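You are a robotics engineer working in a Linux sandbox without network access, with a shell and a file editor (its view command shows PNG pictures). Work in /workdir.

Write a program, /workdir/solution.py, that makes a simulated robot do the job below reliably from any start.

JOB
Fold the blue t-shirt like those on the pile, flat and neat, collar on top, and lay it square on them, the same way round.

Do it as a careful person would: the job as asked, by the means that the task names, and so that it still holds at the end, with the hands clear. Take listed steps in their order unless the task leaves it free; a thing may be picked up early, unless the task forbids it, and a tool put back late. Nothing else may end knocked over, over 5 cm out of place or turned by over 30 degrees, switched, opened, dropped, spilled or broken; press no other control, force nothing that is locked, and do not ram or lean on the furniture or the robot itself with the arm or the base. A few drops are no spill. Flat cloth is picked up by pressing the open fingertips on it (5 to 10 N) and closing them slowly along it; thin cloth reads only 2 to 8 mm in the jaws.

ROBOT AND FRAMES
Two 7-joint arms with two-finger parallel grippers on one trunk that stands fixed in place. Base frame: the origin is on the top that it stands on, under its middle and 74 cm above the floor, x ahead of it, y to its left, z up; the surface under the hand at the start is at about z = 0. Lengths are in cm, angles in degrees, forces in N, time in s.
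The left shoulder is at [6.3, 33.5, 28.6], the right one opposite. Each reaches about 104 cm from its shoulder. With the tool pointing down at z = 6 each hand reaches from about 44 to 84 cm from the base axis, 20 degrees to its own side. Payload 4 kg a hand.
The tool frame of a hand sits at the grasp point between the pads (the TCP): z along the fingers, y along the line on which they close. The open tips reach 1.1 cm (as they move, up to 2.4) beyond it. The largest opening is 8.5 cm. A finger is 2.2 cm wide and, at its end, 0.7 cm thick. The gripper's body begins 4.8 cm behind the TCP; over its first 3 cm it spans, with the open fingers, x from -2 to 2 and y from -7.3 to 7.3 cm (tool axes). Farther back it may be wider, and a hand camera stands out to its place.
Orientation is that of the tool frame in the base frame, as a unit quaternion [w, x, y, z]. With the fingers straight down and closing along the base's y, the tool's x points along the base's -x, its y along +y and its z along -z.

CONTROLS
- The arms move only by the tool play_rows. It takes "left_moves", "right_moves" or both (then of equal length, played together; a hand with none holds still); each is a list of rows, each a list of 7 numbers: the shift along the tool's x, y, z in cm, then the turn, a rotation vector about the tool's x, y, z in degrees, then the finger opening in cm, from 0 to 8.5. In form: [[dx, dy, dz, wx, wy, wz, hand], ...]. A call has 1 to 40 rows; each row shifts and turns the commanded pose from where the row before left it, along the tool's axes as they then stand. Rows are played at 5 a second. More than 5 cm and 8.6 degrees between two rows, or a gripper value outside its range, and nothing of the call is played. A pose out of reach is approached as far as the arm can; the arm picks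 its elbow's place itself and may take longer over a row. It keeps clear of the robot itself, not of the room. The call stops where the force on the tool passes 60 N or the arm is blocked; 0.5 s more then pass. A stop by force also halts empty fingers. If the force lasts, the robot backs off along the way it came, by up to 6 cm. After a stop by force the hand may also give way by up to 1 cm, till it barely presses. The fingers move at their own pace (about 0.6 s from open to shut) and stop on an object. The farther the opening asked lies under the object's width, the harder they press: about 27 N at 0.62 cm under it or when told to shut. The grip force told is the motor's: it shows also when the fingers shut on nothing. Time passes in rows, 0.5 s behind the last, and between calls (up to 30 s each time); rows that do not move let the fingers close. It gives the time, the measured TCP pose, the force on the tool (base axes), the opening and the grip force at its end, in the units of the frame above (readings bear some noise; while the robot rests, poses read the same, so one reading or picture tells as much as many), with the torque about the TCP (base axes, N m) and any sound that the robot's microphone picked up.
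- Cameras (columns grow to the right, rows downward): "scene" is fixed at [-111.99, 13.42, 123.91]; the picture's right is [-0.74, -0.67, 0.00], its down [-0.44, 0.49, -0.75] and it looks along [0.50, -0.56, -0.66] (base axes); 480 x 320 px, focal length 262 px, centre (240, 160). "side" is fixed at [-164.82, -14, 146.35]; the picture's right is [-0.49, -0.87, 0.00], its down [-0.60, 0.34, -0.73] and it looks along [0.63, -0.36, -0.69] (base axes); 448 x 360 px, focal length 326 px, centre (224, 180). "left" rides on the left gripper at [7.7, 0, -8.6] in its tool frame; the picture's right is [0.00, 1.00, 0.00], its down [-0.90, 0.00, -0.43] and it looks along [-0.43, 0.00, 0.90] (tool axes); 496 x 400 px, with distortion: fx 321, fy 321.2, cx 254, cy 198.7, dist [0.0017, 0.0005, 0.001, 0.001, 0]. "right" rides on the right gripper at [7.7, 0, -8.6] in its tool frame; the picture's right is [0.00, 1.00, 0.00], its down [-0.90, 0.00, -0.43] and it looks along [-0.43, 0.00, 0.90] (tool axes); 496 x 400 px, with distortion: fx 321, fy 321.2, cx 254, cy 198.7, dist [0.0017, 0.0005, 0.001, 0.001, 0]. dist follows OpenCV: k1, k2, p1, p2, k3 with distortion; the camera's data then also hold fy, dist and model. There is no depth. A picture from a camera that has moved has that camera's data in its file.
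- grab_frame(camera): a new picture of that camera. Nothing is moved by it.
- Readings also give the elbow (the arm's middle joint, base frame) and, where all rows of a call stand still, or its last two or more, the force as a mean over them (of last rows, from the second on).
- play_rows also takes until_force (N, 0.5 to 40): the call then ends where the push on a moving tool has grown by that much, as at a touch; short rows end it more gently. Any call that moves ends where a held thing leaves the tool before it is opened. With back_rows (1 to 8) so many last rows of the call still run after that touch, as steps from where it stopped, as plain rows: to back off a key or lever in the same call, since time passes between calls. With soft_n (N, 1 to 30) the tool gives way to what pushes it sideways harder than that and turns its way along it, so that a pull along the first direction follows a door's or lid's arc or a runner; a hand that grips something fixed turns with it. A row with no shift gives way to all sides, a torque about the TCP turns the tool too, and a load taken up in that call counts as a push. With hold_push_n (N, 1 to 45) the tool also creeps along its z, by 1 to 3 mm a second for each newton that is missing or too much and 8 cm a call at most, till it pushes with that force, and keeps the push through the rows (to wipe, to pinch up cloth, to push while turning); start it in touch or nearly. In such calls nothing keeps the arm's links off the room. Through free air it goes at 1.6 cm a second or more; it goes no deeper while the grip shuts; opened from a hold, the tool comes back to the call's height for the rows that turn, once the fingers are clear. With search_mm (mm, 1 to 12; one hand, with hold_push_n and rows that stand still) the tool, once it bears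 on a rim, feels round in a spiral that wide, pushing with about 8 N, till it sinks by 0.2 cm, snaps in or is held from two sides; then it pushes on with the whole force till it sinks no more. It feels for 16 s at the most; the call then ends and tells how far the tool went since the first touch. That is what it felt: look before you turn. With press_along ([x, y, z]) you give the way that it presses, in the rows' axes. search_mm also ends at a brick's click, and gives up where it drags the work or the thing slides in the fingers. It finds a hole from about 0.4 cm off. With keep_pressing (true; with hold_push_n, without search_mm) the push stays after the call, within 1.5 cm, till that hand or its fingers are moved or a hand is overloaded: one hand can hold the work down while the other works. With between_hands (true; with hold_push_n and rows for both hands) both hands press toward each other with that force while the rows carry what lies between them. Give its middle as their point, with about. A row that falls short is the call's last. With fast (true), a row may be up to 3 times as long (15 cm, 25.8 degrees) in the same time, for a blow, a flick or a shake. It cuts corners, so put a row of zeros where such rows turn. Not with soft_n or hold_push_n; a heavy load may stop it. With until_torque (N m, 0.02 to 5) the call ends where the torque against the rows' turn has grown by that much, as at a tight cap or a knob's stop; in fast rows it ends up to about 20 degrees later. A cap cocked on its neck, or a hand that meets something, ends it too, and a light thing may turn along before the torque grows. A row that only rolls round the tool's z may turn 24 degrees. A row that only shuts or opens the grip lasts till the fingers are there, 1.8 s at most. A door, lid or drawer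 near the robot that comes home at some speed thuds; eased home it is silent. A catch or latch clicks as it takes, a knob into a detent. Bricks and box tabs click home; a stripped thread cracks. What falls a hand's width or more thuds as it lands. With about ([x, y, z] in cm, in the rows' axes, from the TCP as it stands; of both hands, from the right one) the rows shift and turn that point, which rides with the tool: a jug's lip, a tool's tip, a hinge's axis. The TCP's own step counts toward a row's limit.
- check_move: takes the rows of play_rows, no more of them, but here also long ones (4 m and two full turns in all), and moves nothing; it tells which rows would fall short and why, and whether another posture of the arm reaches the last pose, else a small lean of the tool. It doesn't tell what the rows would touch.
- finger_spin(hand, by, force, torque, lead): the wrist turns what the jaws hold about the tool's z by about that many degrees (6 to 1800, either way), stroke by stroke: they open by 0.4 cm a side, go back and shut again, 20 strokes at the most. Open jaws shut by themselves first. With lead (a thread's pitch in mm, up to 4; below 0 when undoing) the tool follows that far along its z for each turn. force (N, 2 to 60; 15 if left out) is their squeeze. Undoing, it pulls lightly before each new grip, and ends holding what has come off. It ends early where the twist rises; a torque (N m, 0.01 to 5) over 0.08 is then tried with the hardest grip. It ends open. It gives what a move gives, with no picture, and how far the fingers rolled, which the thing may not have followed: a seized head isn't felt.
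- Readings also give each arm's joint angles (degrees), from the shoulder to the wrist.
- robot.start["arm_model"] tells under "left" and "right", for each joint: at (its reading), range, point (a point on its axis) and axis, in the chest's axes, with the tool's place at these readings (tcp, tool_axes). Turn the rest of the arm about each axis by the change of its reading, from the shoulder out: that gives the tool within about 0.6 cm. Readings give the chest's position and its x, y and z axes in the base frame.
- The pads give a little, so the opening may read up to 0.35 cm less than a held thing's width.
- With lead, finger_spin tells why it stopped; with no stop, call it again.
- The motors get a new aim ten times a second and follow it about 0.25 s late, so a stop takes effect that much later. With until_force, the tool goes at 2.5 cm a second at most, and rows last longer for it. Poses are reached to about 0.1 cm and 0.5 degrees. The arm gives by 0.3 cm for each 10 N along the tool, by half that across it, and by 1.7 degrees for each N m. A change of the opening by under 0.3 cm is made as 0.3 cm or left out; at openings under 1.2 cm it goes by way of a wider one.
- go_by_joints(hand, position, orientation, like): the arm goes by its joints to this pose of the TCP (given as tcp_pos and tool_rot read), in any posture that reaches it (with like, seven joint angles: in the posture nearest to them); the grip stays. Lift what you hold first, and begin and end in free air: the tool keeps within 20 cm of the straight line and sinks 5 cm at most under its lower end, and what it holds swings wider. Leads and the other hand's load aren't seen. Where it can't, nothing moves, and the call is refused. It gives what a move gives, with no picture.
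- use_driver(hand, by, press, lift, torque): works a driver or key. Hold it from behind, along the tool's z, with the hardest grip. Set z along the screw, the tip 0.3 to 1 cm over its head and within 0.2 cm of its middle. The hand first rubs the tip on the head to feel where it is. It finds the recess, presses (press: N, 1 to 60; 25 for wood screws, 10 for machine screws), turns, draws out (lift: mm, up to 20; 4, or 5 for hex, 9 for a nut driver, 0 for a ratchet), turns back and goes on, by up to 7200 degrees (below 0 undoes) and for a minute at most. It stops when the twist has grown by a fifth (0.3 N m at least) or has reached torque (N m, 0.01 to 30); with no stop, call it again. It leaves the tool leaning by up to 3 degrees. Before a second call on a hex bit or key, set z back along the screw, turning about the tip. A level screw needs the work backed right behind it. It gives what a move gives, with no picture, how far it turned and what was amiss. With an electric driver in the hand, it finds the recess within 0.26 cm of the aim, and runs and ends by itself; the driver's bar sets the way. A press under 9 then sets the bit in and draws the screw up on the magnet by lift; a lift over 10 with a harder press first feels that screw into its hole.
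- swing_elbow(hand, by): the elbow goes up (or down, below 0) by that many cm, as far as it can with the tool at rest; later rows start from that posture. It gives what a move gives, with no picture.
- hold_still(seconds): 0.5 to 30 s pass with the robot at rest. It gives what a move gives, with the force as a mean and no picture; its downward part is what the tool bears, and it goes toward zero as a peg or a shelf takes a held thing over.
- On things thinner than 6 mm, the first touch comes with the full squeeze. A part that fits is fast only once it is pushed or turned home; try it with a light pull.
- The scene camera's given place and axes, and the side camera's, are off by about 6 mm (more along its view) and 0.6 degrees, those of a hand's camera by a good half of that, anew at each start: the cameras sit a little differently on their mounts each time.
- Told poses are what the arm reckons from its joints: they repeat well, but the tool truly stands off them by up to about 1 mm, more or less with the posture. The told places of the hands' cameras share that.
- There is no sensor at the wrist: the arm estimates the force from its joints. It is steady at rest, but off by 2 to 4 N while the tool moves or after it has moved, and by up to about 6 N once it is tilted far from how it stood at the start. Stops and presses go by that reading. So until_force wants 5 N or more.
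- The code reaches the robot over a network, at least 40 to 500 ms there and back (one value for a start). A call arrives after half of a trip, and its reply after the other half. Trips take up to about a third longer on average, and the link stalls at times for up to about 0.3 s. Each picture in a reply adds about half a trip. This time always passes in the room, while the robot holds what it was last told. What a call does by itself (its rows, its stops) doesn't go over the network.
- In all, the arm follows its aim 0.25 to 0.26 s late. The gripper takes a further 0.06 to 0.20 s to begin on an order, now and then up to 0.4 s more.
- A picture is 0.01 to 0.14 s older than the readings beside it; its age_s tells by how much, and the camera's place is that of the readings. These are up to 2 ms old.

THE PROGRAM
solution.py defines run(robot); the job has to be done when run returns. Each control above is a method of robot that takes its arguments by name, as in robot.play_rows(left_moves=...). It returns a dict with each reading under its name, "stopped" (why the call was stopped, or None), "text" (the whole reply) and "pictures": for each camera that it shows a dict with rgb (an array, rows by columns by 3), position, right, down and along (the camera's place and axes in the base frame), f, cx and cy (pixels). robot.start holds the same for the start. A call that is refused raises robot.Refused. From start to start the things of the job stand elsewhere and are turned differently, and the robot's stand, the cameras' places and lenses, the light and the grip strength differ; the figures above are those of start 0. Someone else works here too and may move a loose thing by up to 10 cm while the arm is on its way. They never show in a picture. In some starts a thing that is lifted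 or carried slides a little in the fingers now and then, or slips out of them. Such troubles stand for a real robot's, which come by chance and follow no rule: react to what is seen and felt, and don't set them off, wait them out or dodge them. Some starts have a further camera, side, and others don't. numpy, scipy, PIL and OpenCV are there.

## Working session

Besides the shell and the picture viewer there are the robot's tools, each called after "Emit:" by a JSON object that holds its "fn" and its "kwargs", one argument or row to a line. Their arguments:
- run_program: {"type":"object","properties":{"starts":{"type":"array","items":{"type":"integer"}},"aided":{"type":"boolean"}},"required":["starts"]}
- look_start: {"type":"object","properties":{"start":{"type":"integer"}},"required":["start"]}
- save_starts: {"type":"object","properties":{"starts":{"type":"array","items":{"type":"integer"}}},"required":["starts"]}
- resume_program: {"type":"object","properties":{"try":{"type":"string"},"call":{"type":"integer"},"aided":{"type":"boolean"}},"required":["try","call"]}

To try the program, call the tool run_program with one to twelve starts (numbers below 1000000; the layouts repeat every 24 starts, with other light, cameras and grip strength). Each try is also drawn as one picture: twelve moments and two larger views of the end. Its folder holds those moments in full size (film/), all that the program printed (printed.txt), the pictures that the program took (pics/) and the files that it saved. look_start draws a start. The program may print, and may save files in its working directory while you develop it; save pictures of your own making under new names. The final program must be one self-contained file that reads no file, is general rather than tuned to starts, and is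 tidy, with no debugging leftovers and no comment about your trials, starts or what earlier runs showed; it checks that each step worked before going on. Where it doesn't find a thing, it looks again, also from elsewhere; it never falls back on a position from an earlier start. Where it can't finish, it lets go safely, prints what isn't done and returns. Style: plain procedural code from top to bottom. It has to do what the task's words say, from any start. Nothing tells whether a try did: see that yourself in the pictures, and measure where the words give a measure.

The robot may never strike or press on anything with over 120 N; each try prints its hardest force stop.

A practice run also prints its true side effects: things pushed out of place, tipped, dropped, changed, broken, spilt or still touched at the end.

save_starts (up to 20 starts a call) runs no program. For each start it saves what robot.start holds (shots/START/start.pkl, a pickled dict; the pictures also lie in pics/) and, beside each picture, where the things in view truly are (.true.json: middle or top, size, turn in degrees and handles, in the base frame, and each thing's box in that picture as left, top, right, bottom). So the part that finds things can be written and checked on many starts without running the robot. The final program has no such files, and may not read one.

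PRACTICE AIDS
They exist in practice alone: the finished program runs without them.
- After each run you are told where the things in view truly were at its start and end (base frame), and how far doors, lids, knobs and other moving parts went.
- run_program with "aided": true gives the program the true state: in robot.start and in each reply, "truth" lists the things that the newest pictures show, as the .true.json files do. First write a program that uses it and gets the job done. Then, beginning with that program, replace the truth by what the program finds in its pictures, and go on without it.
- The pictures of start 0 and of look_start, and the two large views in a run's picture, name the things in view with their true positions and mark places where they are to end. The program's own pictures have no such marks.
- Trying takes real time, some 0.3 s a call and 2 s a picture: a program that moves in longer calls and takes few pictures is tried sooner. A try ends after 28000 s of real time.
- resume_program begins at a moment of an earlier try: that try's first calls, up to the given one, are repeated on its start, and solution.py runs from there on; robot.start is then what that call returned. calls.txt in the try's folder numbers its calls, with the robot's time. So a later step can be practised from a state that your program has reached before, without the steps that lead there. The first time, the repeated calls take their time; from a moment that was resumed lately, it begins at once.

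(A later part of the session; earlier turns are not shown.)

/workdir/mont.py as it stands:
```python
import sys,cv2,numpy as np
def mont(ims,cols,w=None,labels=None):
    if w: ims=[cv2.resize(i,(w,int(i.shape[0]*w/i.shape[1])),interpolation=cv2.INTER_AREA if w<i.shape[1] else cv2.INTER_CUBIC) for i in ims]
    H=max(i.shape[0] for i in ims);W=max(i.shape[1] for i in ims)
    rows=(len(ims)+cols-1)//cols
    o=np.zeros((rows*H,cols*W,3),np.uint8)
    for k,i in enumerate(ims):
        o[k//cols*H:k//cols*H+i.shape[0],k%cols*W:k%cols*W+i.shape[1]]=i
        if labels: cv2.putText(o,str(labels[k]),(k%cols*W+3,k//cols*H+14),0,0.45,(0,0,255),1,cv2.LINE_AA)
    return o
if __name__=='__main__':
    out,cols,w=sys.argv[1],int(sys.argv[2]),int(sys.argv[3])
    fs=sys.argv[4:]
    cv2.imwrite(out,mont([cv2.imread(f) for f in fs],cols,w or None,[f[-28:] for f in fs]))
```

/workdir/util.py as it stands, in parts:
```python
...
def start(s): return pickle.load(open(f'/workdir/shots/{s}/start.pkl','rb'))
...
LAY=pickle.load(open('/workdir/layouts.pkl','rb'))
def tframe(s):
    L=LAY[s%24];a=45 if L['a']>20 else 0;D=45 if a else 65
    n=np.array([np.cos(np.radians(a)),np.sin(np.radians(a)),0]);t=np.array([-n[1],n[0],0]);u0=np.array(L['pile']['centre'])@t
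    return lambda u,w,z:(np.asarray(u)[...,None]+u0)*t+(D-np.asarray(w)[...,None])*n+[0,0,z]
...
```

```bash
cd /workdir; cat core.py; cat util.py; cat show.py; cat orth.py; diff lib0.py solution.py; ls runs
```

```text
"""Fold the crumpled blue t-shirt and lay it on the pile of folded ones."""
import cv2
import numpy as np
from scipy.spatial.transform import Rotation

HANDS = ("left", "right")
SHOULDER = {"left": np.array([6.0, 33.0, 28.6]), "right": np.array([6.0, -33.0, 28.6])}
UPPER_ARM, FOREARM, HAND_LENGTH = 42.1, 31.4, 31.0
CAMERA_IN_TOOL = np.array([7.7, 0.0, -8.6])
TIP = 2.35          # shut fingertips beyond the TCP
PX = 5.0            # pixels per cm in top views

state = {}


class Trouble(Exception):
    """A step did not work."""


def unit(v):
    v = np.asarray(v, float)
    return v / max(np.linalg.norm(v), 1e-9)


def heading(v):
    return np.degrees(np.arctan2(v[1], v[0]))


def direction(degrees):
    return np.array([np.cos(np.radians(degrees)), np.sin(np.radians(degrees))])


def left_of(v):
    return np.array([-v[1], v[0]])


def wrap(degrees):
    return (degrees + 180.0) % 360.0 - 180.0


# ---------------------------------------------------------------- seeing

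def project(cam, points):
    d = np.asarray(points, float) - np.asarray(cam["position"])
    depth = d @ np.asarray(cam["along"])
    safe = np.maximum(depth, 1e-3)
    x, y = d @ np.asarray(cam["right"]) / safe, d @ np.asarray(cam["down"]) / safe
    if cam.get("dist") is not None:
        k1, k2, p1, p2, k3 = cam["dist"]
        r = np.minimum(x * x + y * y, 2.0)
        g = 1 + k1 * r + k2 * r * r + k3 * r ** 3
        x, y = (x * g + 2 * p1 * x * y + p2 * (r + 2 * x * x),
                y * g + p1 * (r + 2 * y * y) + 2 * p2 * x * y)
    uv = np.stack([cam["cx"] + cam["f"] * x, cam["cy"] + cam.get("fy", cam["f"]) * y], -1)
    uv[depth < 1] = -1000
    return uv


def to_plane(cam, u, v, z):
    rays = (np.outer((u - cam["cx"]) / cam["f"], cam["right"])
            + np.outer((v - cam["cy"]) / cam.get("fy", cam["f"]), cam["down"]) + cam["along"])
    reach = (z - cam["position"][2]) / np.minimum(rays[:, 2:], -1e-3)
    return (np.asarray(cam["position"]) + rays * reach)[:, :2]


def colours(rgb):
    """Masks of the blue cloth and of the yellow print."""
    r, g, b = cv2.split(cv2.GaussianBlur(rgb.astype(np.float32), (0, 0), 0.8))
    blue = (b - r > 0.16 * (b + r) + 3) & (b > g * 1.12)
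    yellow = (r - b > 0.3 * (r + b)) & (g > 0.7 * r) & (r > 90)
    return blue, yellow


def clear_of_fingers(cam):
    """Mask of the part of a picture that the hand's own fingers leave free."""
    height, width = cam["rgb"].shape[:2]
    free = np.ones((height, width), np.uint8)
    free[:2] = free[-2:] = 0
    free[:, :2] = free[:, -2:] = 0
    if cam.get("dist") is not None:
        dark = cv2.GaussianBlur(cam["rgb"], (0, 0), 1.5).astype(int)
        dark = (dark.max(2) < 75) & (dark[..., 2] - dark[..., 0] < 10)
        dark[:int(cam["cy"])] = False
        count, labels, stats, _ = cv2.connectedComponentsWithStats(
            cv2.morphologyEx(dark.astype(np.uint8), cv2.MORPH_CLOSE, np.ones((9, 9), np.uint8)))
        for i in range(1, count):
            if stats[i, cv2.CC_STAT_TOP] + stats[i, cv2.CC_STAT_HEIGHT] > height - 5:
                free[cv2.dilate((labels == i).astype(np.uint8), np.ones((21, 21), np.uint8)) > 0] = 0
    return free


def top_view(cams, middle, half, z):
    """The plane at height z as seen from above; rows run along the base's x, columns along its y."""
    steps = (np.arange(int(2 * half * PX)) + 0.5) / PX - half
    x, y = np.meshgrid(middle[0] + steps, middle[1] + steps, indexing="ij")
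    points = np.stack([x, y, np.full_like(x, z)], -1)
    rgb, best = np.zeros(x.shape + (3,), np.uint8), np.zeros(x.shape)
    for cam in cams:
        uv = project(cam, points).astype(np.float32)
        free = cv2.remap(clear_of_fingers(cam), uv[..., 0], uv[..., 1], cv2.INTER_NEAREST)
        steep = free * (cam["position"][2] - z) / np.linalg.norm(points - cam["position"], axis=-1)
        take = steep > best
        rgb[take] = cv2.remap(cam["rgb"], uv[..., 0], uv[..., 1], cv2.INTER_LINEAR)[take]
        best = np.maximum(best, steep)
    blue, yellow = colours(rgb)
    seen = best > 0
    return {"rgb": rgb, "seen": seen, "blue": blue & seen, "yellow": yellow & seen,
            "xy": points[..., :2], "origin": points[0, 0, :2]}


def at(view, layer, xy):
    index = np.rint((np.asarray(xy) - view["origin"]) * PX).astype(int)
    index = np.clip(index, 0, layer.shape[0] - 1)
    return layer[index[..., 0], index[..., 1]]


def disc(radius):
    size = 2 * int(round(radius * PX)) + 1
    return cv2.getStructuringElement(cv2.MORPH_ELLIPSE, (size, size))


def blobs(mask, least_area):
    """Filled connected pieces of a mask, the largest first."""
    contours, _ = cv2.findContours(mask.astype(np.uint8), cv2.RETR_EXTERNAL, cv2.CHAIN_APPROX_NONE)
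    found = []
    for contour in sorted(contours, key=cv2.contourArea, reverse=True):
        if cv2.contourArea(contour) >= least_area * PX * PX:
            found.append(cv2.drawContours(np.zeros(mask.shape, np.uint8), [contour], -1, 1, -1) > 0)
    return found


def outline(view, mask, spacing=0.25):
    """A blob's rim as evenly spaced points, counter-clockwise, and which of them are truly its rim."""
    contours, _ = cv2.findContours(mask.astype(np.uint8), cv2.RETR_EXTERNAL, cv2.CHAIN_APPROX_NONE)
    rim = max(contours, key=cv2.contourArea)[:, 0, ::-1] / PX + view["origin"]
    rim = (np.roll(rim, 1, 0) + rim + np.roll(rim, -1, 0)) / 3
    if np.sum(rim[:, 0] * np.roll(rim[:, 1], -1) - rim[:, 1] * np.roll(rim[:, 0], -1)) < 0:
        rim = rim[::-1]
    closed = np.vstack([rim, rim[:1]])
    length = np.r_[0, np.cumsum(np.linalg.norm(np.diff(closed, axis=0), axis=1))]
    marks = np.arange(0, length[-1], spacing)
    rim = np.c_[np.interp(marks, length, closed[:, 0]), np.interp(marks, length, closed[:, 1])]
    inner = cv2.erode(view["seen"].astype(np.uint8), disc(0.6), borderValue=0)
    return rim, at(view, inner, rim) > 0


def fit_line(points):
    middle = points.mean(0)
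    _, spread, axes = np.linalg.svd(points - middle, full_matrices=False)
    along = axes[0] * np.sign(axes[0] @ (points[-1] - points[0]) + 1e-9)
    return middle, along, spread[1] / np.sqrt(len(points))


def square_corners(rim, real, arm=7.0, slack=16.0, rough=0.16):
    """Convex corners of about a right angle with two straight edges."""
    n, k = len(rim), int(arm / 0.25)
    back, ahead = np.roll(rim, k, 0) - rim, np.roll(rim, -k, 0) - rim
    angle = np.degrees(np.arctan2(ahead[:, 0] * back[:, 1] - ahead[:, 1] * back[:, 0],
                                  (ahead * back).sum(1))) % 360
    found = []
    for i in np.nonzero(angle < 125)[0]:
        near = np.arange(i - k, i + k + 1) % n
        if angle[i] > angle[near[k // 2:-(k // 2)]].min() or not real[near].all():
            continue
        p, a, rough_a = fit_line(rim[near[k - 3::-1]])
        q, b, rough_b = fit_line(rim[near[k + 3:]])
        spread = np.degrees(np.arccos(np.clip(a @ b, -1, 1)))
        if abs(spread - 90) < slack and max(rough_a, rough_b) < rough:
            tip = p + a * np.linalg.solve(np.c_[a, -b], q - p)[0]
            found.append({"tip": tip, "back": a, "ahead": b, "index": i,
                          "flaw": abs(spread - 90) / slack + (rough_a + rough_b) / rough})
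    return found


def find_wall(cams):
    """The wall's foot: a thin dark line with plain, light surfaces on both sides."""
    points, weights = [], []
    for cam in cams:
        rgb = cv2.GaussianBlur(cam["rgb"].astype(np.float32), (0, 0), 1.2)
        grey = rgb.mean(2)
        closed = cv2.morphologyEx(grey, cv2.MORPH_CLOSE, np.ones((15, 15), np.uint8))
        plain = ((rgb.max(2) - rgb.min(2) < 0.36 * rgb.max(2)) & (closed > 0.6 * np.median(grey))
                 & (rgb[..., 2] < 1.1 * rgb[..., 0]))
        plain = cv2.erode(plain.astype(np.uint8) & clear_of_fingers(cam), np.ones((21, 21), np.uint8))
        depth = 1 - grey / np.maximum(closed, 1)
        v, u = np.nonzero((depth > 0.06) & (plain > 0))
        points.append(to_plane(cam, u, v, 0.0))
        weights.append(np.minimum(depth[v, u], 0.25))
    points, weights = np.vstack(points), np.concatenate(weights)
    best = (0.0, 0.0, 0.0)
    for angle in np.arange(-90, 90, 0.5):
        votes, edges = np.histogram(points @ direction(angle), np.arange(20, 110, 0.25), weights=weights)
        votes = np.convolve(votes, np.ones(3), "same")
        if votes.max() > best[0]:
            best = (votes.max(), angle, edges[votes.argmax()] + 0.125)
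    return (direction(best[1]), best[2]) if best[0] > 25 else None
import numpy as np,cv2,pickle,json
from mont import mont
def proj(c,P):
    d=np.asarray(P,float)-np.asarray(c['position'])
    z=d@np.asarray(c['along']);x=d@np.asarray(c['right'])/z;y=d@np.asarray(c['down'])/z
    if 'dist' in c:
        k1,k2,p1,p2,k3=c['dist'];r=x*x+y*y;g=1+k1*r+k2*r*r+k3*r**3
        x,y=x*g+2*p1*x*y+p2*(r+2*x*x),y*g+p1*(r+2*y*y)+2*p2*x*y
    return np.stack([c['cx']+c['f']*x,c['cy']+c.get('fy',c['f'])*y],-1),z
def ortho(c,x0=-40,x1=100,y0=-100,y1=70,s=4,z=0):
    # rows: x from x1 down to x0; cols: y from y1 to y0
    X,Y=np.meshgrid(np.arange(x1,x0,-1/s),np.arange(y1,y0,-1/s),indexing='ij')
    uv,d=proj(c,np.stack([X,Y,np.full_like(X,z)],-1))
    uv[d<1]=-1000
    uv=uv.astype(np.float32)
    return cv2.remap(np.ascontiguousarray(c['rgb'][...,::-1]),uv[...,0],uv[...,1],cv2.INTER_LINEAR)
def grid(im,x0=-40,x1=100,y0=-100,y1=70,s=4,step=20):
    for x in range(int(np.ceil(x0/step))*step,int(x1)+1,step):
        for y in range(int(np.ceil(y0/step))*step,int(y1)+1,step):
            cv2.drawMarker(im,(int((y1-y)*s),int((x1-x)*s)),(0,0,255),0,6)
        cv2.putText(im,str(x),(0,int((x1-x)*s)),0,.35,(0,255,255))
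    for y in range(int(np.ceil(y0/step))*step,int(y1)+1,step): cv2.putText(im,str(y),(int((y1-y)*s),10),0,.35,(0,255,255))
    return im
def start(s): return pickle.load(open(f'/workdir/shots/{s}/start.pkl','rb'))
def loadpic(path):
    c=json.load(open(path[:-4]+'.json'));c['rgb']=cv2.imread(path)[...,::-1].copy();return c
LAY=pickle.load(open('/workdir/layouts.pkl','rb'))
def tframe(s):
    L=LAY[s%24];a=45 if L['a']>20 else 0;D=45 if a else 65
    n=np.array([np.cos(np.radians(a)),np.sin(np.radians(a)),0]);t=np.array([-n[1],n[0],0]);u0=np.array(L['pile']['centre'])@t
    return lambda u,w,z:(np.asarray(u)[...,None]+u0)*t+(D-np.asarray(w)[...,None])*n+[0,0,z]
def tortho(c,s,z=1,u0=-22,u1=90,w0=-3,w1=72,k=8,g=True):
    U,W=np.meshgrid(np.arange(u1,u0,-1/k),np.arange(w0,w1,1/k))
    uv,d=proj(c,tframe(s)(U,W,z));uv[d<1]=-1000;uv=uv.astype(np.float32)
    im=cv2.remap(np.ascontiguousarray(c['rgb'][...,::-1]),uv[...,0],uv[...,1],cv2.INTER_CUBIC)
    if g:
        for u in range(int(np.ceil(u0/10))*10,int(u1)+1,10):
            cv2.putText(im,str(u),(int((u1-u)*k)-8,12),0,.4,(0,255,255))
            for w in range(int(np.ceil(w0/10))*10,int(w1),10): cv2.drawMarker(im,(int((u1-u)*k),int((w-w0)*k)),(0,0,255),0,6)
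        for w in range(int(np.ceil(w0/10))*10,int(w1),10): cv2.putText(im,str(w),(0,int((w-w0)*k)+4),0,.4,(0,255,255))
    return im
import sys,glob,os,cv2,numpy as np,json
from util import *
# show.py run cols [first] [last]: scene/side pictures are cropped to the work area
run=sorted(glob.glob(f'runs/{sys.argv[1]}*'))[-1];cols=int(sys.argv[2])
fs=sorted(glob.glob(run+'/pics/*.png'));fs=[f for f in fs if not os.path.basename(f).startswith('000')]
a=int(sys.argv[3]) if len(sys.argv)>3 else 0;b=int(sys.argv[4]) if len(sys.argv)>4 else 9999
fs=[f for f in fs if a<=int(os.path.basename(f)[:3])<=b]
if len(sys.argv)>5: fs=[f for f in fs if any(k in os.path.basename(f) for k in sys.argv[5].split(','))]
ims=[]
for f in fs:
    c=loadpic(f);im=c['rgb'][...,::-1]
    if 'dist' not in c:
        uv,z=proj(c,[35,-22,25]);r=c['f']*58/z;s=400/(2*r)
        im=cv2.warpAffine(np.ascontiguousarray(im),np.array([[s,0,248-s*uv[0]],[0,s,200-s*uv[1]]]),(496,400),flags=cv2.INTER_CUBIC)
    ims.append(np.ascontiguousarray(im))
cv2.imwrite('v/a.png',mont(ims,cols,int(os.environ.get('W',400)),[os.path.basename(f) for f in fs]))
import sys,glob,os
from util import *
run=sorted(glob.glob(f'runs/{sys.argv[1]}*'))[-1];s=int(run.split('start')[1]);z=float(sys.argv[2])
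fs=[glob.glob(f'{run}/pics/{int(n):03d}_*.png')[0] for n in sys.argv[3:]]
kw=eval(os.environ.get('KW','{}'))
cv2.imwrite('v/a.png',mont([tortho(loadpic(f),s,z,**kw) for f in fs],int(os.environ.get('C',min(2,len(fs)))),None,[os.path.basename(f) for f in fs]))
114a115,133
> def run(robot):
>     table(45,45,(53.4,-58.2));init(robot)
>     byjoints('right',P('right',25,28,25,180),[0,30,0,100,0,50,40])
>     one('right',[(19.3,28,10),(19.3,28,3.8)],180,opens={'right':4})
>     qpinch(['right'])
>     one('right',arc((19.3,28),(37,26)),180,step=3)
>     release(['right'])
>     one('right',[(37,26,14),(41.6,47,14,270),(41.6,47,4,270)],180,opens={'right':4})
>     grab('scene')
>     qpinch(['right'],dz=.1);grab('right')
>     one('right',[(41.6,46,10),(41.6,41,22),(41.6,32,34),(41.6,28,45)],270)
>     grab('scene');grab('left')
>     one('right',[(20,30,48,180),(0,28,48,90)],270)
>     grab('scene');grab('side')
>     one('right',[(0,28,42),(0,33,35),(0,45,26),(0,58,16),(0,65,8.5)],90,step=3.5)
>     grab('scene')
>     release(['right'])
>     one('right',[(0,65,20)],90)
>     go(right=[look('right',0,45,50,180)]);grab('right');grab('scene')
003_start0
004_start24
005_start24
006_start24
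007_start24
008_start24
009_start24
```

View /workdir/start0/pics/000_scene.png

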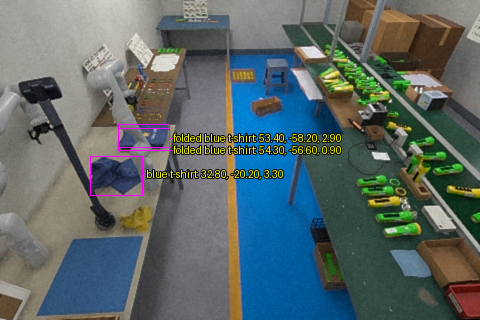

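```bash
cd /workdir; ls runs/*; cat runs/006_start24/printed.txt | tail -80; cat shots/24/pics/000_scene.true.json | head -c 4000
```

```text
runs/003_start0:
calls.txt
film
film.png
pics
printed.txt
solution.py

runs/004_start24:
calls.txt
film
film.png
pics
printed.txt
solution.py

runs/005_start24:
calls.txt
film
film.png
pics
printed.txt
solution.py

runs/006_start24:
calls.txt
film
film.png
pics
printed.txt
solution.py

runs/007_start24:
calls.txt
film
film.png
pics
printed.txt
solution.py

runs/008_start24:
calls.txt
film
film.png
pics
printed.txt
solution.py

runs/009_start24:
calls.txt
film
film.png
pics
printed.txt
solution.py
[19s t=38.6] go stop=None l:[64.3, 30.1, 4.1] F[0.9, -3.6, 3.4] o0.32 g30.0 r:[20.0, 30.0, 4.1] F[-2.1, 1.3, 1.3] o0.28 g8.8
   J [60.3, 33.9, -6.7, 121.9, 8.2, 25.0, 106.2] [18.11, 12.98, 63.58] [3.1, 41.1, 1.4, 102.3, -1.7, 36.7, -90.8] [33.72, -32.11, 60.31]
[47s t=43.6] go stop=None l:[72.0, 20.0, 40.0] F[-0.6, -0.5, -0.5] o4.0 g0.1 r:[25.1, 30.0, 35.0] F[1.0, -0.8, -0.6] o4.0 g0.1
   J [43.2, -7.2, -6.1, 96.0, -0.7, 91.0, 130.8] [2.49, 37.1, 70.3] [8.1, 16.1, 0.9, 79.5, 0.1, 84.4, -97.3] [17.59, -31.9, 68.99]
[51s t=47.8] go stop=None l:[72.0, 20.1, 40.0] F[-1.3, 0.0, 0.9] o4.0 g0.2 r:[24.9, 28.4, 34.0] F[-0.2, -0.4, 0.7] o4.0 g0.2
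   J [43.3, -7.0, -6.2, 95.8, -0.5, 91.2, 130.6] [2.59, 37.01, 70.29] [-13.0, 6.4, -9.3, 99.3, -20.8, 59.0, 57.5] [10.4, -34.59, 70.4]
[52s t=None] grab right stop=None
   own [[19.8, 33.0, 1.3], [64.5, 32.7, 2.2], [64.7, 16.1, 1.6], [15.8, 19.3, 0.7]] neck [41.6, 11.4, 0.2] open 0.5 top 4.8
[54s t=49.9] go stop=None l:[72.0, 20.1, 40.0] F[-1.5, 0.0, 0.8] o4.0 g0.1 r:[42.1, 28.3, 49.1] F[1.9, -0.4, -0.2] o4.0 g0.0
   J [43.3, -7.0, -6.2, 95.8, -0.5, 91.2, 130.6] [2.59, 37.01, 70.29] [-3.6, -8.7, -20.1, 85.4, -14.7, 80.4, 27.8] [-0.61, -33.2, 70.09]
[54s t=None] grab right stop=None
   own [[19.8, 33.0, 1.3], [64.5, 32.7, 2.2], [64.7, 16.1, 1.6], [15.8, 19.3, 0.7]] neck [41.6, 11.4, 0.2] open 0.5 top 4.8
[56s t=51.9] go stop=None l:[80.2, 24.9, 55.0] F[0.3, -0.3, 1.6] o4.0 g0.0 r:[58.0, 28.4, 34.0] F[0.6, 0.5, 0.5] o4.0 g0.0
   J [47.4, -22.4, -3.1, 79.5, -10.1, 107.1, 125.2] [-4.5, 45.21, 67.49] [-2.9, -14.3, -48.0, 112.8, -13.0, 52.6, 4.1] [-4.9, -33.21, 69.2]
[56s t=None] grab right stop=None
   own [[19.8, 33.0, 1.3], [64.5, 32.7, 2.2], [64.7, 16.1, 1.6], [15.8, 19.3, 0.7]] neck [41.6, 11.4, 0.2] open 0.5 top 4.8
[57s t=None] grab scene stop=None
   own [[19.8, 33.0, 1.3], [64.5, 32.7, 2.2], [64.7, 16.1, 1.6], [15.8, 19.3, 0.7]] neck [41.6, 11.4, 0.2] open 0.5 top 4.8
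{"time_s": 0.0, "things": [{"name": "blue t-shirt", "centre": [32.8, -20.2, 3.3], "corners": [[15.0, -38.8, 1.8], [40.0, -40.8, 0.2], [43.3, -13.4, 5.5], [12.1, -16.6, 0.2]], "top_z": 13.2, "own_corners": [[40.0, -40.8, 0.2], [12.1, -16.6, 0.2], [34.7, -7.3, 0.1], [42.3, -17.0, 0.1]], "lies_open": 0.25, "neck": [35.7, -17.9, 7.3], "box": [304, 184, 371, 244]}, {"name": "folded blue t-shirt", "centre": [53.4, -58.2, 2.9], "size": [28.6, 37.2, 2.0], "yaw": -44.0, "tilt": 0, "foot_top_z": [2.0, 3.9], "box": [253, 244, 347, 320]}, {"name": "folded blue t-shirt", "centre": [54.3, -56.6, 0.9], "size": [28.6, 37.2, 2.0], "yaw": -46.0, "tilt": 0, "foot_top_z": [-0.4, 2.2], "box": [274, 244, 348, 320]}]}
```

```bash
cd /workdir; cat runs/004_start24/solution.py | sed -n '/^def run/,$p'; cat runs/004_start24/printed.txt; cat runs/005_start24/solution.py | sed -n '/^def run/,$p'; cat runs/005_start24/printed.txt
```

```text
def run(robot):
    init(robot)
    go(right=[([40,-45,25],down(45)),([37.5,-38,15],down(90))],left=[([45,0,30],down(0)),([30,-8,25],down(0))],opens={'left':4,'right':4});joints()
    go(right=[([37.5,-38,8],down(90)),([37.5,-38,3],down(90))],left=[([15,-19.5,20],down(0)),([15,-19.5,3],down(0))]);joints()
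    grab('left');grab('right')
    pinch('right');print(S['last']['text']);grab('right')
    pinch('left');grab('left')
    go(right=[([37.5,-38,10],down(90))],left=[([15,-19.5,10],down(0))])
    grab('left');grab('right');grab('scene')
    go(right=[([42,-38,30],down(90)),([45,-35,55],down(90))],left=[([22,-15,30],down(0)),([25,5,55],down(0))]);joints()
    grab('left');grab('right');grab('scene');grab('side')
[2s t=3.1] go stop=None l:[29.93, -7.96, 25.05] F[1.4, -1.2, 1.4] o3.96 g0.1 r:[37.53, -37.98, 15.01] F[-0.7, 0.0, 1.6] o4.05 g0.1
   J [57.0, 25.2, -3.9, 84.7, 1.8, 70.0, 118.9] [16.2, 18.3, 66.7] [-6.5, 14.7, 3.1, 123.2, -0.9, 41.9, -79.8] [16.63, -34.69, 69.28]
[4s t=5.5] go stop=None l:[15.09, -19.59, 3.02] F[-1.1, -1.3, 1.9] o3.96 g0.0 r:[37.36, -38.0, 2.98] F[0.1, 0.5, 1.3] o4.05 g0.1
   J [77.5, 48.6, -4.4, 87.2, 4.6, 44.4, 96.3] [13.38, 2.28, 56.38] [-7.8, 32.7, 2.0, 130.4, -3.7, 17.2, -77.1] [28.39, -36.59, 63.99]
[6s t=None] grab left stop=None
   own [[40.0, -40.8, 0.2], [12.1, -16.6, 0.2], [34.7, -7.3, 0.1], [42.3, -17.0, 0.1]] neck [35.7, -17.9, 7.3] open 0.25 top 13.2
[7s t=None] grab right stop=None
   own [[40.0, -40.8, 0.2], [12.1, -16.6, 0.2], [34.7, -7.3, 0.1], [42.3, -17.0, 0.1]] neck [35.7, -17.9, 7.3] open 0.25 top 13.2
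[12s t=7.3] press stop=None l:[15.09, -19.54, 3.03] F[-0.3, -1.8, 0.4] o3.96 g0.0 r:[37.46, -38.0, 2.54] F[-0.3, 0.1, 2.1] o4.05 g0.2
[44s t=14.7] pinch stop=None l:[15.09, -19.54, 3.03] F[-0.3, -1.8, 0.3] o3.96 g0.0 r:[37.42, -37.96, 2.64] F[-0.9, 0.0, 6.4] o0.36 g10.0
t: 14.7
left_tcp_pos: [15.09, -19.54, 3.03]
left_tool_rot: [-0.001, 0.0, 1.0, 0.0]
left_ft_force: [-0.3, -1.8, 0.3]
left_mean force: [-0.28, -1.77, 0.29]
left_ft_torque: [0.24, -0.14, -0.15]
left_opening: 3.96
left_grip_force: 0.0
left_joint angles: [77.4, 48.5, -4.4, 87.4, 4.6, 44.3, 96.3]
left_elbow: [13.4, 2.4, 56.49]
right_tcp_pos: [37.42, -37.96, 2.64]
right_tool_rot: [-0.001, -0.706, 0.708, 0.004]
right_ft_force: [-0.9, 0.0, 6.4]
right_mean force: [-1.02, -0.05, 7.08]
right_ft_torque: [-0.06, -0.04, 0.13]
right_opening: 0.36
right_grip_force: 10.0
right_joint angles: [-7.9, 33.3, 1.9, 130.3, -4.0, 16.9, -76.8]
right_elbow: [28.79, -36.7, 63.69]
right joints allow a turn about the tool's z of: [160.0, -330.0]
chest position: [0.0, -0.0, 28.56]
chest axes: [[1.0, 0.0, 0.0001], [0.0, 1.0, -0.0001], [-0.0001, 0.0001, 1.0]]
[46s t=None] grab right stop=None
   own [[39.2, -39.9, 1.0], [12.1, -16.6, 0.2], [34.7, -7.3, 0.1], [42.3, -17.0, 0.1]] neck [35.7, -17.9, 7.3] open 0.25 top 13.2
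[55s t=16.3] press stop=None l:[15.04, -19.58, 2.49] F[0.8, 2.3, 6.1] o4.0 g0.7 r:[37.42, -37.96, 2.64] F[-0.7, -0.1, 6.4] o0.36 g10.5
[74s t=20.1] pinch stop=None l:[15.09, -19.71, 2.71] F[-0.8, -2.1, 6.2] o0.36 g30.0 r:[37.42, -37.96, 2.64] F[-0.7, 0.0, 6.3] o0.36 g10.0
[75s t=None] grab left stop=None
   own [[39.2, -39.9, 1.0], [12.9, -18.2, 1.2], [34.7, -7.3, 0.1], [42.3, -17.0, 0.1]] neck [35.7, -17.9, 7.3] open 0.24 top 13.1
[83s t=21.3] go stop=None l:[14.92, -19.35, 9.64] F[1.8, -1.1, 0.3] o0.36 g29.4 r:[37.42, -37.99, 9.82] F[-0.9, -0.4, -0.3] o0.36 g10.4
[85s t=None] grab left stop=None
   own [[39.1, -40.2, 7.2], [12.6, -17.6, 7.3], [34.7, -7.3, 0.1], [42.3, -17.0, 0.1]] neck [35.8, -18.1, 7.2] open 0.24 top 13.1
[87s t=None] grab right stop=None
   own [[39.1, -40.2, 7.2], [12.6, -17.6, 7.3], [34.7, -7.3, 0.2], [42.3, -17.0, 0.1]] neck [35.9, -18.1, 7.2] open 0.24 top 13.1
[89s t=None] grab scene stop=None
   own [[39.1, -40.2, 7.2], [12.6, -17.6, 7.3], [34.7, -7.3, 0.2], [42.3, -17.0, 0.1]] neck [35.9, -18.1, 7.2] open 0.24 top 13.1
[119s t=25.0] go stop=None l:[24.79, 3.92, 53.82] F[1.1, -1.8, -0.6] o0.36 g29.9 r:[44.81, -35.17, 52.83] F[-0.9, 1.0, -0.6] o0.36 g9.8 left hand out of reach, approached as far as the arm can: row 13 (row 13: joint 6 at its end (1 is at the shoulder); short by 1.6 cm and 0.0 degrees) right hand out of reach, approached as far as the arm can: row 13 (row 13: joint 6 at its end (1 is at the shoulder); short by 2.1 cm and 0.0 degrees)
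   J [54.4, 9.3, -3.9, 52.9, 1.1, 117.6, 122.2] [10.41, 27.78, 70.1] [-4.1, 15.1, -1.0, 47.3, 0.1, 117.4, -86.5] [16.9, -34.28, 69.2]
[120s t=None] grab left stop=None
   own [[46.1, -37.6, 49.8], [22.5, 4.5, 50.2], [23.6, -2.4, 0.1], [44.2, -24.1, 0.1]] neck [39.8, -7.7, 2.3] open 0.17 top 52.6
[122s t=None] grab right stop=None
   own [[46.2, -37.7, 49.8], [22.5, 4.5, 50.1], [23.8, -2.2, 0.1], [44.2, -24.1, 0.1]] neck [39.8, -7.7, 2.3] open 0.17 top 52.5
[123s t=None] grab scene stop=None
   own [[46.2, -37.7, 49.8], [22.5, 4.5, 50.1], [23.8, -2.1, 0.1], [44.2, -24.1, 0.1]] neck [39.8, -7.7, 2.3] open 0.17 top 52.5
[124s t=None] grab side stop=None
   own [[46.2, -37.7, 49.8], [22.5, 4.5, 50.1], [23.8, -2.1, 0.1], [44.2, -24.1, 0.1]] neck [39.8, -7.7, 2.3] open 0.17 top 52.5
def run(robot):
    table(45,45,(53.4,-58.2));init(robot)
    both([((64,25,60),(20,30,60)),((64,22,72),(20,22,72)),((64,22,88),(20,22,88))],-45,45);joints()
    hold(1)
    grab('scene');grab('side');grab('left');grab('right')
    both([((64,10,80),(20,10,80)),((64,10,72),(20,10,72)),((64,20,58),(20,20,58)),((64,32,46),(20,32,46)),((64,44,34),(20,44,34))],-45,45);joints()
    grab('scene');grab('side');grab('left');grab('right')
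[31s t=28.2] go stop=None l:[64.0, 22.0, 87.9] F[1.1, -3.8, -0.2] o0.32 g30.0 r:[20.0, 21.8, 87.9] F[0.1, 0.8, 0.4] o0.32 g9.3
   J [49.7, -8.6, -35.0, 40.9, 49.2, 87.7, 120.3] [2.21, 38.48, 70.08] [15.3, 1.9, -4.4, 41.6, 22.7, 59.4, -105.2] [7.42, -33.21, 70.61]
[40s t=29.8] hold stop=None l:[64.0, 22.0, 87.9] F[0.4, -2.6, 0.4] o0.32 g29.9 r:[20.0, 21.9, 88.0] F[-0.6, 0.8, -0.1] o0.32 g9.5
[41s t=None] grab scene stop=None
   own [[15.6, 20.9, 87.9], [60.8, 21.8, 84.9], [63.8, 15.6, 35.9], [15.8, 17.4, 35.2]] neck [41.6, 18.4, 25.2] open 0.1 top 88.9
[43s t=None] grab side stop=None
   own [[15.6, 20.9, 87.9], [60.8, 21.8, 84.9], [63.5, 15.4, 35.9], [15.8, 16.5, 35.2]] neck [41.5, 18.5, 25.2] open 0.1 top 88.9
[44s t=None] grab left stop=None
   own [[15.6, 20.9, 87.9], [60.8, 21.8, 84.9], [63.3, 15.2, 35.9], [16.1, 15.8, 35.2]] neck [41.5, 18.5, 25.2] open 0.11 top 88.9
[46s t=None] grab right stop=None
   own [[15.6, 20.9, 87.9], [60.8, 21.8, 84.9], [63.1, 15.0, 35.9], [16.5, 15.3, 35.2]] neck [41.5, 18.5, 25.2] open 0.11 top 88.9
[84s t=36.0] go stop=None l:[63.7, 43.8, 34.1] F[1.3, -2.0, 0.2] o0.32 g30.0 r:[20.0, 44.0, 33.9] F[-0.8, 0.6, 0.4] o0.28 g8.5
   J [70.1, 17.0, -12.7, 80.7, -0.8, 82.1, 98.0] [10.71, 21.79, 68.9] [-10.1, 8.5, 3.0, 91.3, -0.6, 80.3, -77.0] [11.99, -34.6, 70.18]
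[86s t=None] grab scene stop=None
   own [[18.3, 45.6, 30.0], [64.1, 44.8, 29.9], [64.7, 16.2, 1.8], [15.8, 19.3, 0.9]] neck [41.6, 11.4, 0.2] open 0.48 top 32.7
[87s t=None] grab side stop=None
   own [[18.3, 45.6, 30.0], [64.1, 44.8, 29.9], [64.7, 16.2, 1.8], [15.8, 19.3, 0.9]] neck [41.6, 11.4, 0.2] open 0.48 top 32.7
[89s t=None] grab left stop=None
   own [[18.3, 45.6, 30.0], [64.1, 44.8, 29.9], [64.7, 16.2, 1.8], [15.8, 19.3, 0.9]] neck [41.6, 11.4, 0.2] open 0.48 top 32.7
[91s t=None] grab right stop=None
   own [[18.4, 45.6, 30.0], [64.1, 44.8, 29.8], [64.7, 16.2, 1.8], [15.8, 19.3, 0.9]] neck [41.6, 11.4, 0.2] open 0.48 top 32.7
```

View /workdir/runs/005_start24/film.png

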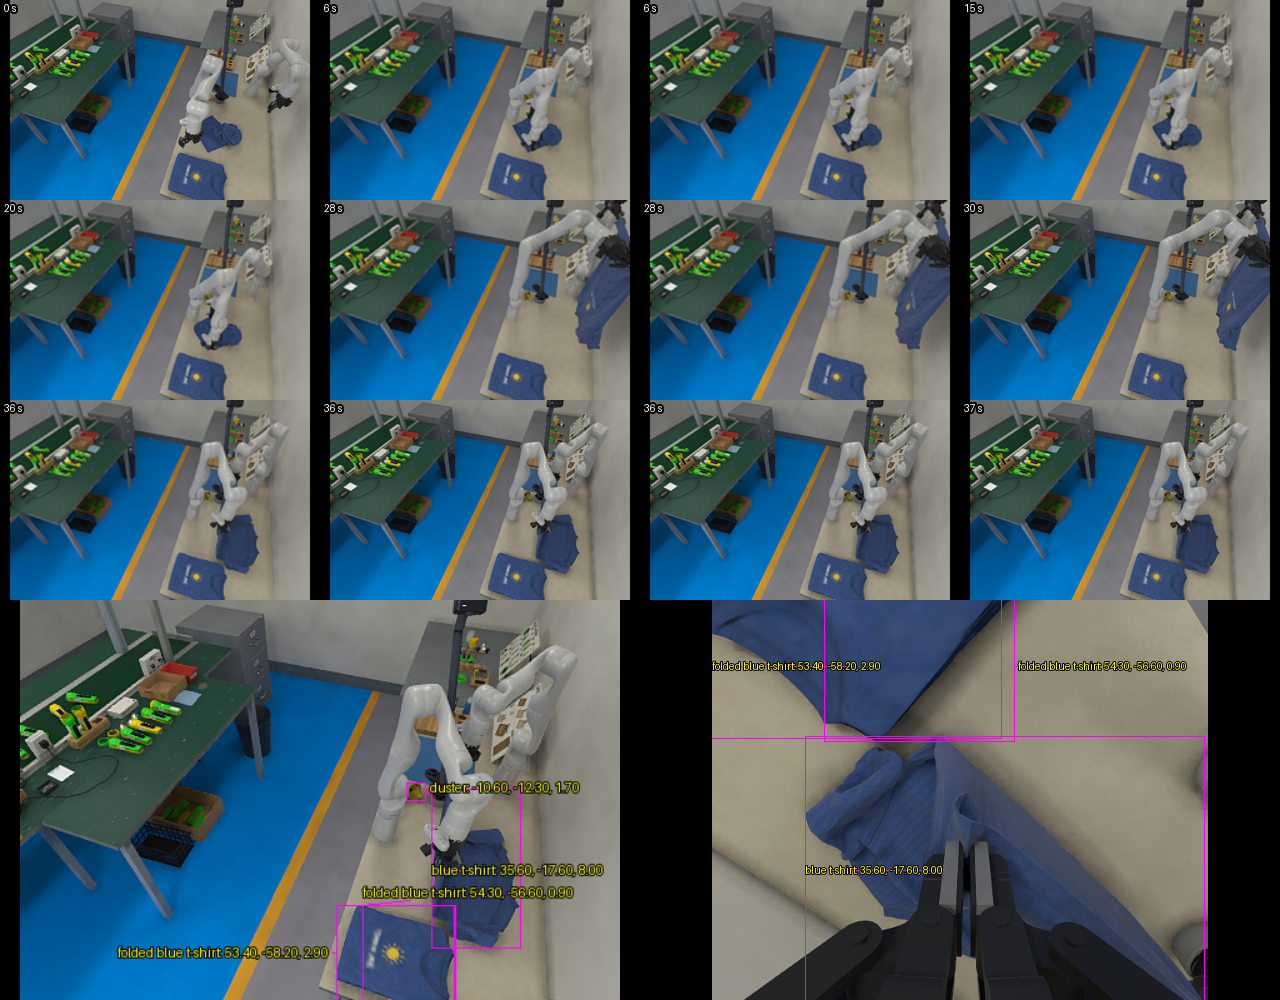

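```bash
cd /workdir; python3 -c "
from util import *
s=start(24)
for h in ('left','right'):
    m=s['arm_model'][h]
    for k,v in m.items(): print(h,k,v)
print(s.keys())
for i in range(24):
    T=tframe(i);o=T(0,0,0);t=T(1,0,0)-o;w=T(0,1,0)-o
    uw=lambda p:np.round([(np.array(p)-o)@t,(np.array(p)-o)@w]).astype(int).tolist()
    st=start(i)
    import json
    tr=[]
    for c in ('scene','side','left','right'):
        try: tr+=json.load(open(f'shots/{i}/pics/000_{c}.true.json'))['things']
        except: pass
    sh=[x for x in tr if x['name']=='blue t-shirt'][0]
    print(i,'pile',uw(LAY[i]['pile']['centre']),'R',uw([6,-33,0]),'pole',uw([0,0,0]),'L',uw([6,33,0]),'A',uw(sh['own_corners'][0]),'B',uw(sh['own_corners'][1]),'tcp',uw(st['left_tcp_pos']),uw(st['right_tcp_pos']),np.round(st['left_joint angles']).astype(int).tolist(),np.round(st['right_joint angles']).astype(int).tolist())
"; cat t1.py
```

```text
left at [40.66, 30.78, 0.03, 52.58, -0.04, 96.5, 139.42]
left range [[-175.0, 175.0], [-126.0, 126.0], [-175.0, 175.0], [2.0, 145.0], [-175.0, 175.0], [-117.0, 117.0], [-175.0, 175.0]]
left point [[6.0, 33.0, -12.83], [6.35, 33.41, 0.0], [14.93, 26.88, 18.08], [22.68, 19.38, 36.15], [37.98, 5.41, 38.56], [45.95, -1.46, 39.79], [45.97, -1.5, 23.04]]
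left axis [[0.0, 0.0, -1.0], [0.6516, 0.7586, 0.0], [0.3882, -0.3334, 0.8591], [0.6512, 0.7589, 0.0003], [0.7538, -0.6469, 0.1156], [0.6513, 0.7588, -0.0005], [0.0015, -0.0019, -1.0]]
left slides [False, False, False, False, False, False, False]
left tcp [45.99, -1.53, 8.84]
left tool_axes [[-1.0, 0.001, -0.0015], [0.001, 1.0, -0.0019], [0.0015, -0.0019, -1.0]]
right at [-22.93, 22.08, 25.9, 74.86, -9.48, 85.16, -132.03]
right range [[-175.0, 175.0], [-126.0, 126.0], [-175.0, 175.0], [2.0, 145.0], [-175.0, 175.0], [-117.0, 117.0], [-175.0, 175.0]]
right point [[6.0, -33.0, -12.83], [5.79, -33.49, 0.0], [12.83, -37.16, 19.5], [20.57, -39.82, 38.89], [34.94, -54.82, 37.02], [42.02, -62.64, 36.13], [42.03, -62.63, 19.38]]
right axis [[0.0, 0.0, 1.0], [0.3897, 0.921, 0.0], [-0.3462, 0.1465, -0.9266], [0.7232, 0.6708, -0.1642], [-0.6672, 0.7401, 0.0844], [0.7427, 0.6696, 0.0], [0.0, 0.0, 1.0]]
right slides [False, False, False, False, False, False, False]
right tcp [42.03, -62.63, 5.18]
right tool_axes [[-1.0, -0.0001, 0.0], [-0.0001, 1.0, 0.0], [0.0, 0.0, -1.0]]
dict_keys(['stopped', 'text', 't', 'left_tcp_pos', 'left_tool_rot', 'left_ft_force', 'left_ft_torque', 'left_opening', 'left_grip_force', 'left_joint angles', 'left_elbow', 'right_tcp_pos', 'right_tool_rot', 'right_ft_force', 'right_ft_torque', 'right_opening', 'right_grip_force', 'right_joint angles', 'right_elbow', 'chest position', 'chest axes', 'pictures', 'arm_model'])
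0 pile [0, 48] R [51, 64] pole [79, 45] L [98, 17] A [22, 46] B [59, 48] tcp [39, 8] [16, 50] [33, 43, -9, 45, 6, 93, 141] [24, 13, 58, 92, -11, 81, -144]
1 pile [0, 45] R [25, 59] pole [58, 65] L [91, 59] A [24, 50] B [61, 42] tcp [50, 20] [12, 27] [49, 37, 8, 46, -5, 97, 137] [0, 3, 24, 93, -1, 84, -156]
2 pile [0, 49] R [56, 64] pole [83, 45] L [102, 17] A [20, 45] B [57, 46] tcp [51, 13] [10, 60] [40, 29, 0, 55, 0, 96, 141] [-32, 22, 13, 84, -5, 74, -135]
3 pile [0, 48] R [26, 59] pole [59, 65] L [92, 59] A [22, 46] B [58, 45] tcp [56, 11] [-2, 17] [32, 43, -12, 46, 8, 92, 140] [-17, 28, 29, 75, -14, 80, -135]
4 pile [0, 47] R [56, 64] pole [84, 45] L [103, 17] A [19, 44] B [56, 44] tcp [47, 17] [22, 57] [45, 36, 0, 43, 0, 101, 135] [-8, 5, 27, 93, -2, 82, -144]
5 pile [0, 47] R [55, 64] pole [83, 45] L [102, 17] A [24, 53] B [59, 43] tcp [52, 24] [13, 50] [53, 27, 1, 62, 0, 90, 128] [6, 23, 50, 80, -18, 85, -137]
6 pile [0, 48] R [51, 64] pole [79, 45] L [98, 17] A [22, 42] B [59, 45] tcp [46, 13] [16, 47] [42, 30, 2, 54, -1, 96, 140] [29, 16, 64, 89, -15, 83, -144]
7 pile [0, 50] R [31, 64] pole [58, 45] L [78, 17] A [21, 46] B [57, 52] tcp [20, 7] [-3, 56] [28, 42, -18, 46, 12, 94, 139] [-11, 5, 24, 95, -2, 80, -145]
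8 pile [0, 49] R [26, 59] pole [59, 65] L [92, 59] A [26, 47] B [63, 49] tcp [53, 11] [2, 27] [40, 46, 4, 38, -3, 96, 142] [-24, 12, 17, 88, -4, 80, -138]
9 pile [0, 47] R [56, 64] pole [84, 45] L [103, 17] A [23, 47] B [60, 46] tcp [49, 14] [18, 50] [41, 31, -1, 54, 1, 94, 138] [10, 17, 47, 92, -12, 77, -141]
10 pile [0, 47] R [26, 59] pole [59, 65] L [92, 59] A [25, 46] B [62, 48] tcp [55, 19] [8, 29] [37, 34, -14, 48, 8, 99, 133] [-2, 5, 32, 93, -3, 83, -145]
11 pile [0, 43] R [51, 64] pole [79, 45] L [98, 17] A [21, 51] B [58, 47] tcp [41, 19] [17, 58] [36, 39, -23, 54, 14, 89, 125] [-13, 8, 26, 107, -4, 66, -140]
12 pile [0, 48] R [51, 64] pole [79, 45] L [98, 17] A [22, 46] B [59, 48] tcp [42, 17] [16, 46] [46, 36, 2, 43, -1, 101, 136] [29, 17, 64, 89, -15, 84, -144]
13 pile [0, 42] R [51, 64] pole [79, 45] L [98, 17] A [22, 47] B [59, 45] tcp [36, 11] [11, 46] [40, 47, 1, 39, -1, 94, 141] [11, 22, 47, 87, -17, 78, -142]
14 pile [0, 47] R [51, 64] pole [79, 45] L [98, 17] A [20, 49] B [57, 48] tcp [46, 13] [21, 48] [41, 29, 3, 55, -1, 96, 142] [43, 7, 67, 94, -6, 83, -155]
15 pile [0, 42] R [26, 59] pole [59, 65] L [92, 59] A [22, 43] B [59, 47] tcp [54, 19] [10, 26] [45, 34, 3, 47, -2, 99, 138] [2, 8, 34, 94, -5, 79, -148]
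16 pile [0, 40] R [51, 64] pole [78, 45] L [97, 17] A [22, 48] B [59, 44] tcp [44, 15] [17, 54] [42, 32, 0, 50, 0, 98, 138] [-5, 7, 27, 96, -3, 78, -148]
17 pile [0, 47] R [26, 59] pole [59, 65] L [92, 59] A [25, 48] B [62, 51] tcp [54, 19] [17, 25] [35, 36, -21, 47, 12, 99, 130] [54, 22, 94, 97, -22, 86, -137]
18 pile [0, 47] R [51, 64] pole [78, 45] L [98, 17] A [21, 46] B [58, 46] tcp [43, 16] [16, 47] [43, 34, 0, 46, 0, 99, 137] [25, 14, 57, 93, -12, 79, -146]
19 pile [0, 44] R [51, 64] pole [78, 45] L [97, 17] A [20, 50] B [57, 50] tcp [42, 17] [16, 54] [44, 36, 0, 44, 0, 100, 136] [-1, 7, 32, 94, -4, 80, -147]
20 pile [0, 48] R [27, 59] pole [60, 65] L [93, 59] A [22, 45] B [59, 44] tcp [52, 28] [-3, 23] [50, 28, -4, 62, 2, 91, 126] [-32, 22, 12, 83, -5, 75, -136]
21 pile [0, 48] R [26, 59] pole [59, 65] L [92, 59] A [23, 44] B [60, 47] tcp [56, 19] [5, 24] [44, 32, 6, 50, -3, 98, 140] [-6, 15, 33, 90, -9, 77, -139]
22 pile [0, 48] R [51, 64] pole [79, 45] L [98, 17] A [22, 47] B [59, 46] tcp [37, 11] [5, 60] [39, 46, 0, 37, 0, 96, 141] [-24, 22, 24, 80, -9, 80, -132]
23 pile [0, 48] R [51, 64] pole [79, 45] L [98, 17] A [22, 50] B [58, 46] tcp [41, 19] [15, 47] [47, 38, 1, 58, -1, 84, 134] [25, 17, 60, 90, -15, 82, -144]
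from util import *
from core import *
for s in range(28):
    d=start(s);P=d['pictures'];w=find_wall([P['left'],P['right']]);w2=find_wall([P['left']])
    print(s,w and (heading(w[0]).round(1),w[1]),w2 and (heading(w2[0]).round(1),w2[1]),LAY[s%24]['a'],round(LAY[s%24]['D'],1))
c=loadpic('runs/003_start0/pics/002_right.png');c['position']=np.array(c['position'])
for f in ['002','004']:
    c=loadpic(f'runs/003_start0/pics/{f}_right.png');c['position']=np.array(c['position'])
    v=top_view([c],(30,-25),45,0.2)
    for b in blobs(v['blue'],100):
        rim,real=outline(v,b)
        print(f,b.sum()/25,[(k['tip'].round(1),round(k['flaw'],2),k['index']/4) for k in square_corners(rim,real)],len(rim)/4)
```

```bash
cd /workdir; sed -n '/^def run/,$p' runs/003_start0/solution.py; python3 show.py 003 3; cat runs/003_start0/printed.txt | cut -c1-250 | head -30
```

```text
def run(robot):
    init(robot)
    print(robot.start.keys()); print(robot.start.get('truth'))
    r=go(right=[([40,-45,45],down(0,20)),([36,-28,45],down(0,25))],left=[([45,5,40],down()),([40,15,40],down())])
    print(r['text']); print(r.keys(), r['pictures'].keys())
    grab('right')
    go(right=[([36,-28,25],down(0,25))])
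    grab('right')
    r=go(right=[([32,-30,14],down(0,10))])
    grab('right')
    r=robot.hold_still(seconds=5);log('hold',r)
    r=robot.check_move(right_moves=[[0,0,10,0,0,0,8],[0,0,-100,0,0,0,8]]);print(r)
    import os; print(os.getcwd(),os.listdir('.'))
dict_keys(['stopped', 'text', 't', 'left_tcp_pos', 'left_tool_rot', 'left_ft_force', 'left_ft_torque', 'left_opening', 'left_grip_force', 'left_joint angles', 'left_elbow', 'right_tcp_pos', 'right_tool_rot', 'right_ft_force', 'right_ft_torque', 'righ
[{'name': 'blue t-shirt', 'centre': [32.8, -20.2, 3.3], 'corners': [[15.0, -38.8, 1.8], [40.0, -40.8, 0.2], [43.3, -13.4, 5.5], [12.1, -16.6, 0.2]], 'top_z': 13.2, 'own_corners': [[40.0, -40.8, 0.2], [12.1, -16.6, 0.2], [34.7, -7.3, 0.1], [42.3, -17.
[1s t=1.9] go stop=None l:[45.0, 5.01, 39.97] F[1.3, -0.1, 0.7] o8.51 g0.2 r:[40.05, -45.18, 44.17] F[0.5, 0.6, -0.5] o8.51 g0.1
t: 1.9
left_tcp_pos: [45.0, 5.01, 39.97]
left_tool_rot: [0.001, 0.0, 1.0, -0.001]
left_ft_force: [1.3, -0.1, 0.7]
left_ft_torque: [-0.02, -0.01, -0.2]
left_opening: 8.51
left_grip_force: 0.2
left_joint angles: [29.5, 24.0, -10.7, 59.4, 4.4, 96.9, 141.2]
left_elbow: [21.1, 25.1, 67.11]
right_tcp_pos: [40.05, -45.18, 44.17]
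right_tool_rot: [-0.161, 0.0, 0.987, -0.001]
right_ft_force: [0.5, 0.6, -0.5]
right_ft_torque: [-0.22, 0.34, -0.06]
right_opening: 8.51
right_grip_force: 0.1
right_joint angles: [1.0, 20.9, 28.1, 60.5, -1.5, 117.5, -153.6]
right_elbow: [21.3, -33.3, 67.8]
right hand out of reach, approached as far as the arm can: row 4 (row 4: joint 6 at its end (1 is at the shoulder); short by 0.9 cm and 2.0 degrees)
left joints allow a turn about the tool's z of: [40.0, -340.0]
right joints allow a turn about the tool's z of: [20.0, -340.0]
chest position: [-0.01, 0.02, 28.59]
chest axes: [[1.0, 0.0, 0.0], [0.0, 1.0, 0.0], [0.0, 0.0, 1.0]]
dict_keys(['stopped', 'text', 't', 'left_tcp_pos', 'left_tool_rot', 'left_ft_force', 'left_ft_torque', 'left_opening', 'left_grip_force', 'left_joint angles', 'left_elbow', 'right_tcp_pos', 'right_tool_rot', 'right_ft_force', 'right_ft_torque', 'righ
[2s t=None] grab right stop=None
    {'name': 'blue t-shirt', 'centre': [32.8, -20.2, 3.3], 'corners': [[15.0, -38.8, 1.8], [40.0, -40.8, 0.2], [43.3, -13.4, 5.5], [12.1, -16.6, 0.2]], 'top_z': 13.2, 'own_corners': [[40.0, -40.8, 0.2], [12.1, -16.6, 0.2], [34.7, -7.3, 0.1], [42.3, -
[3s t=4.0] go stop=None l:[45.02, 5.0, 39.95] F[1.3, 0.0, 0.8] o8.51 g0.1 r:[36.0, -27.91, 24.98] F[-1.1, 0.2, 0.3] o8.51 g0.1
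[3s t=None] grab right stop=None
```

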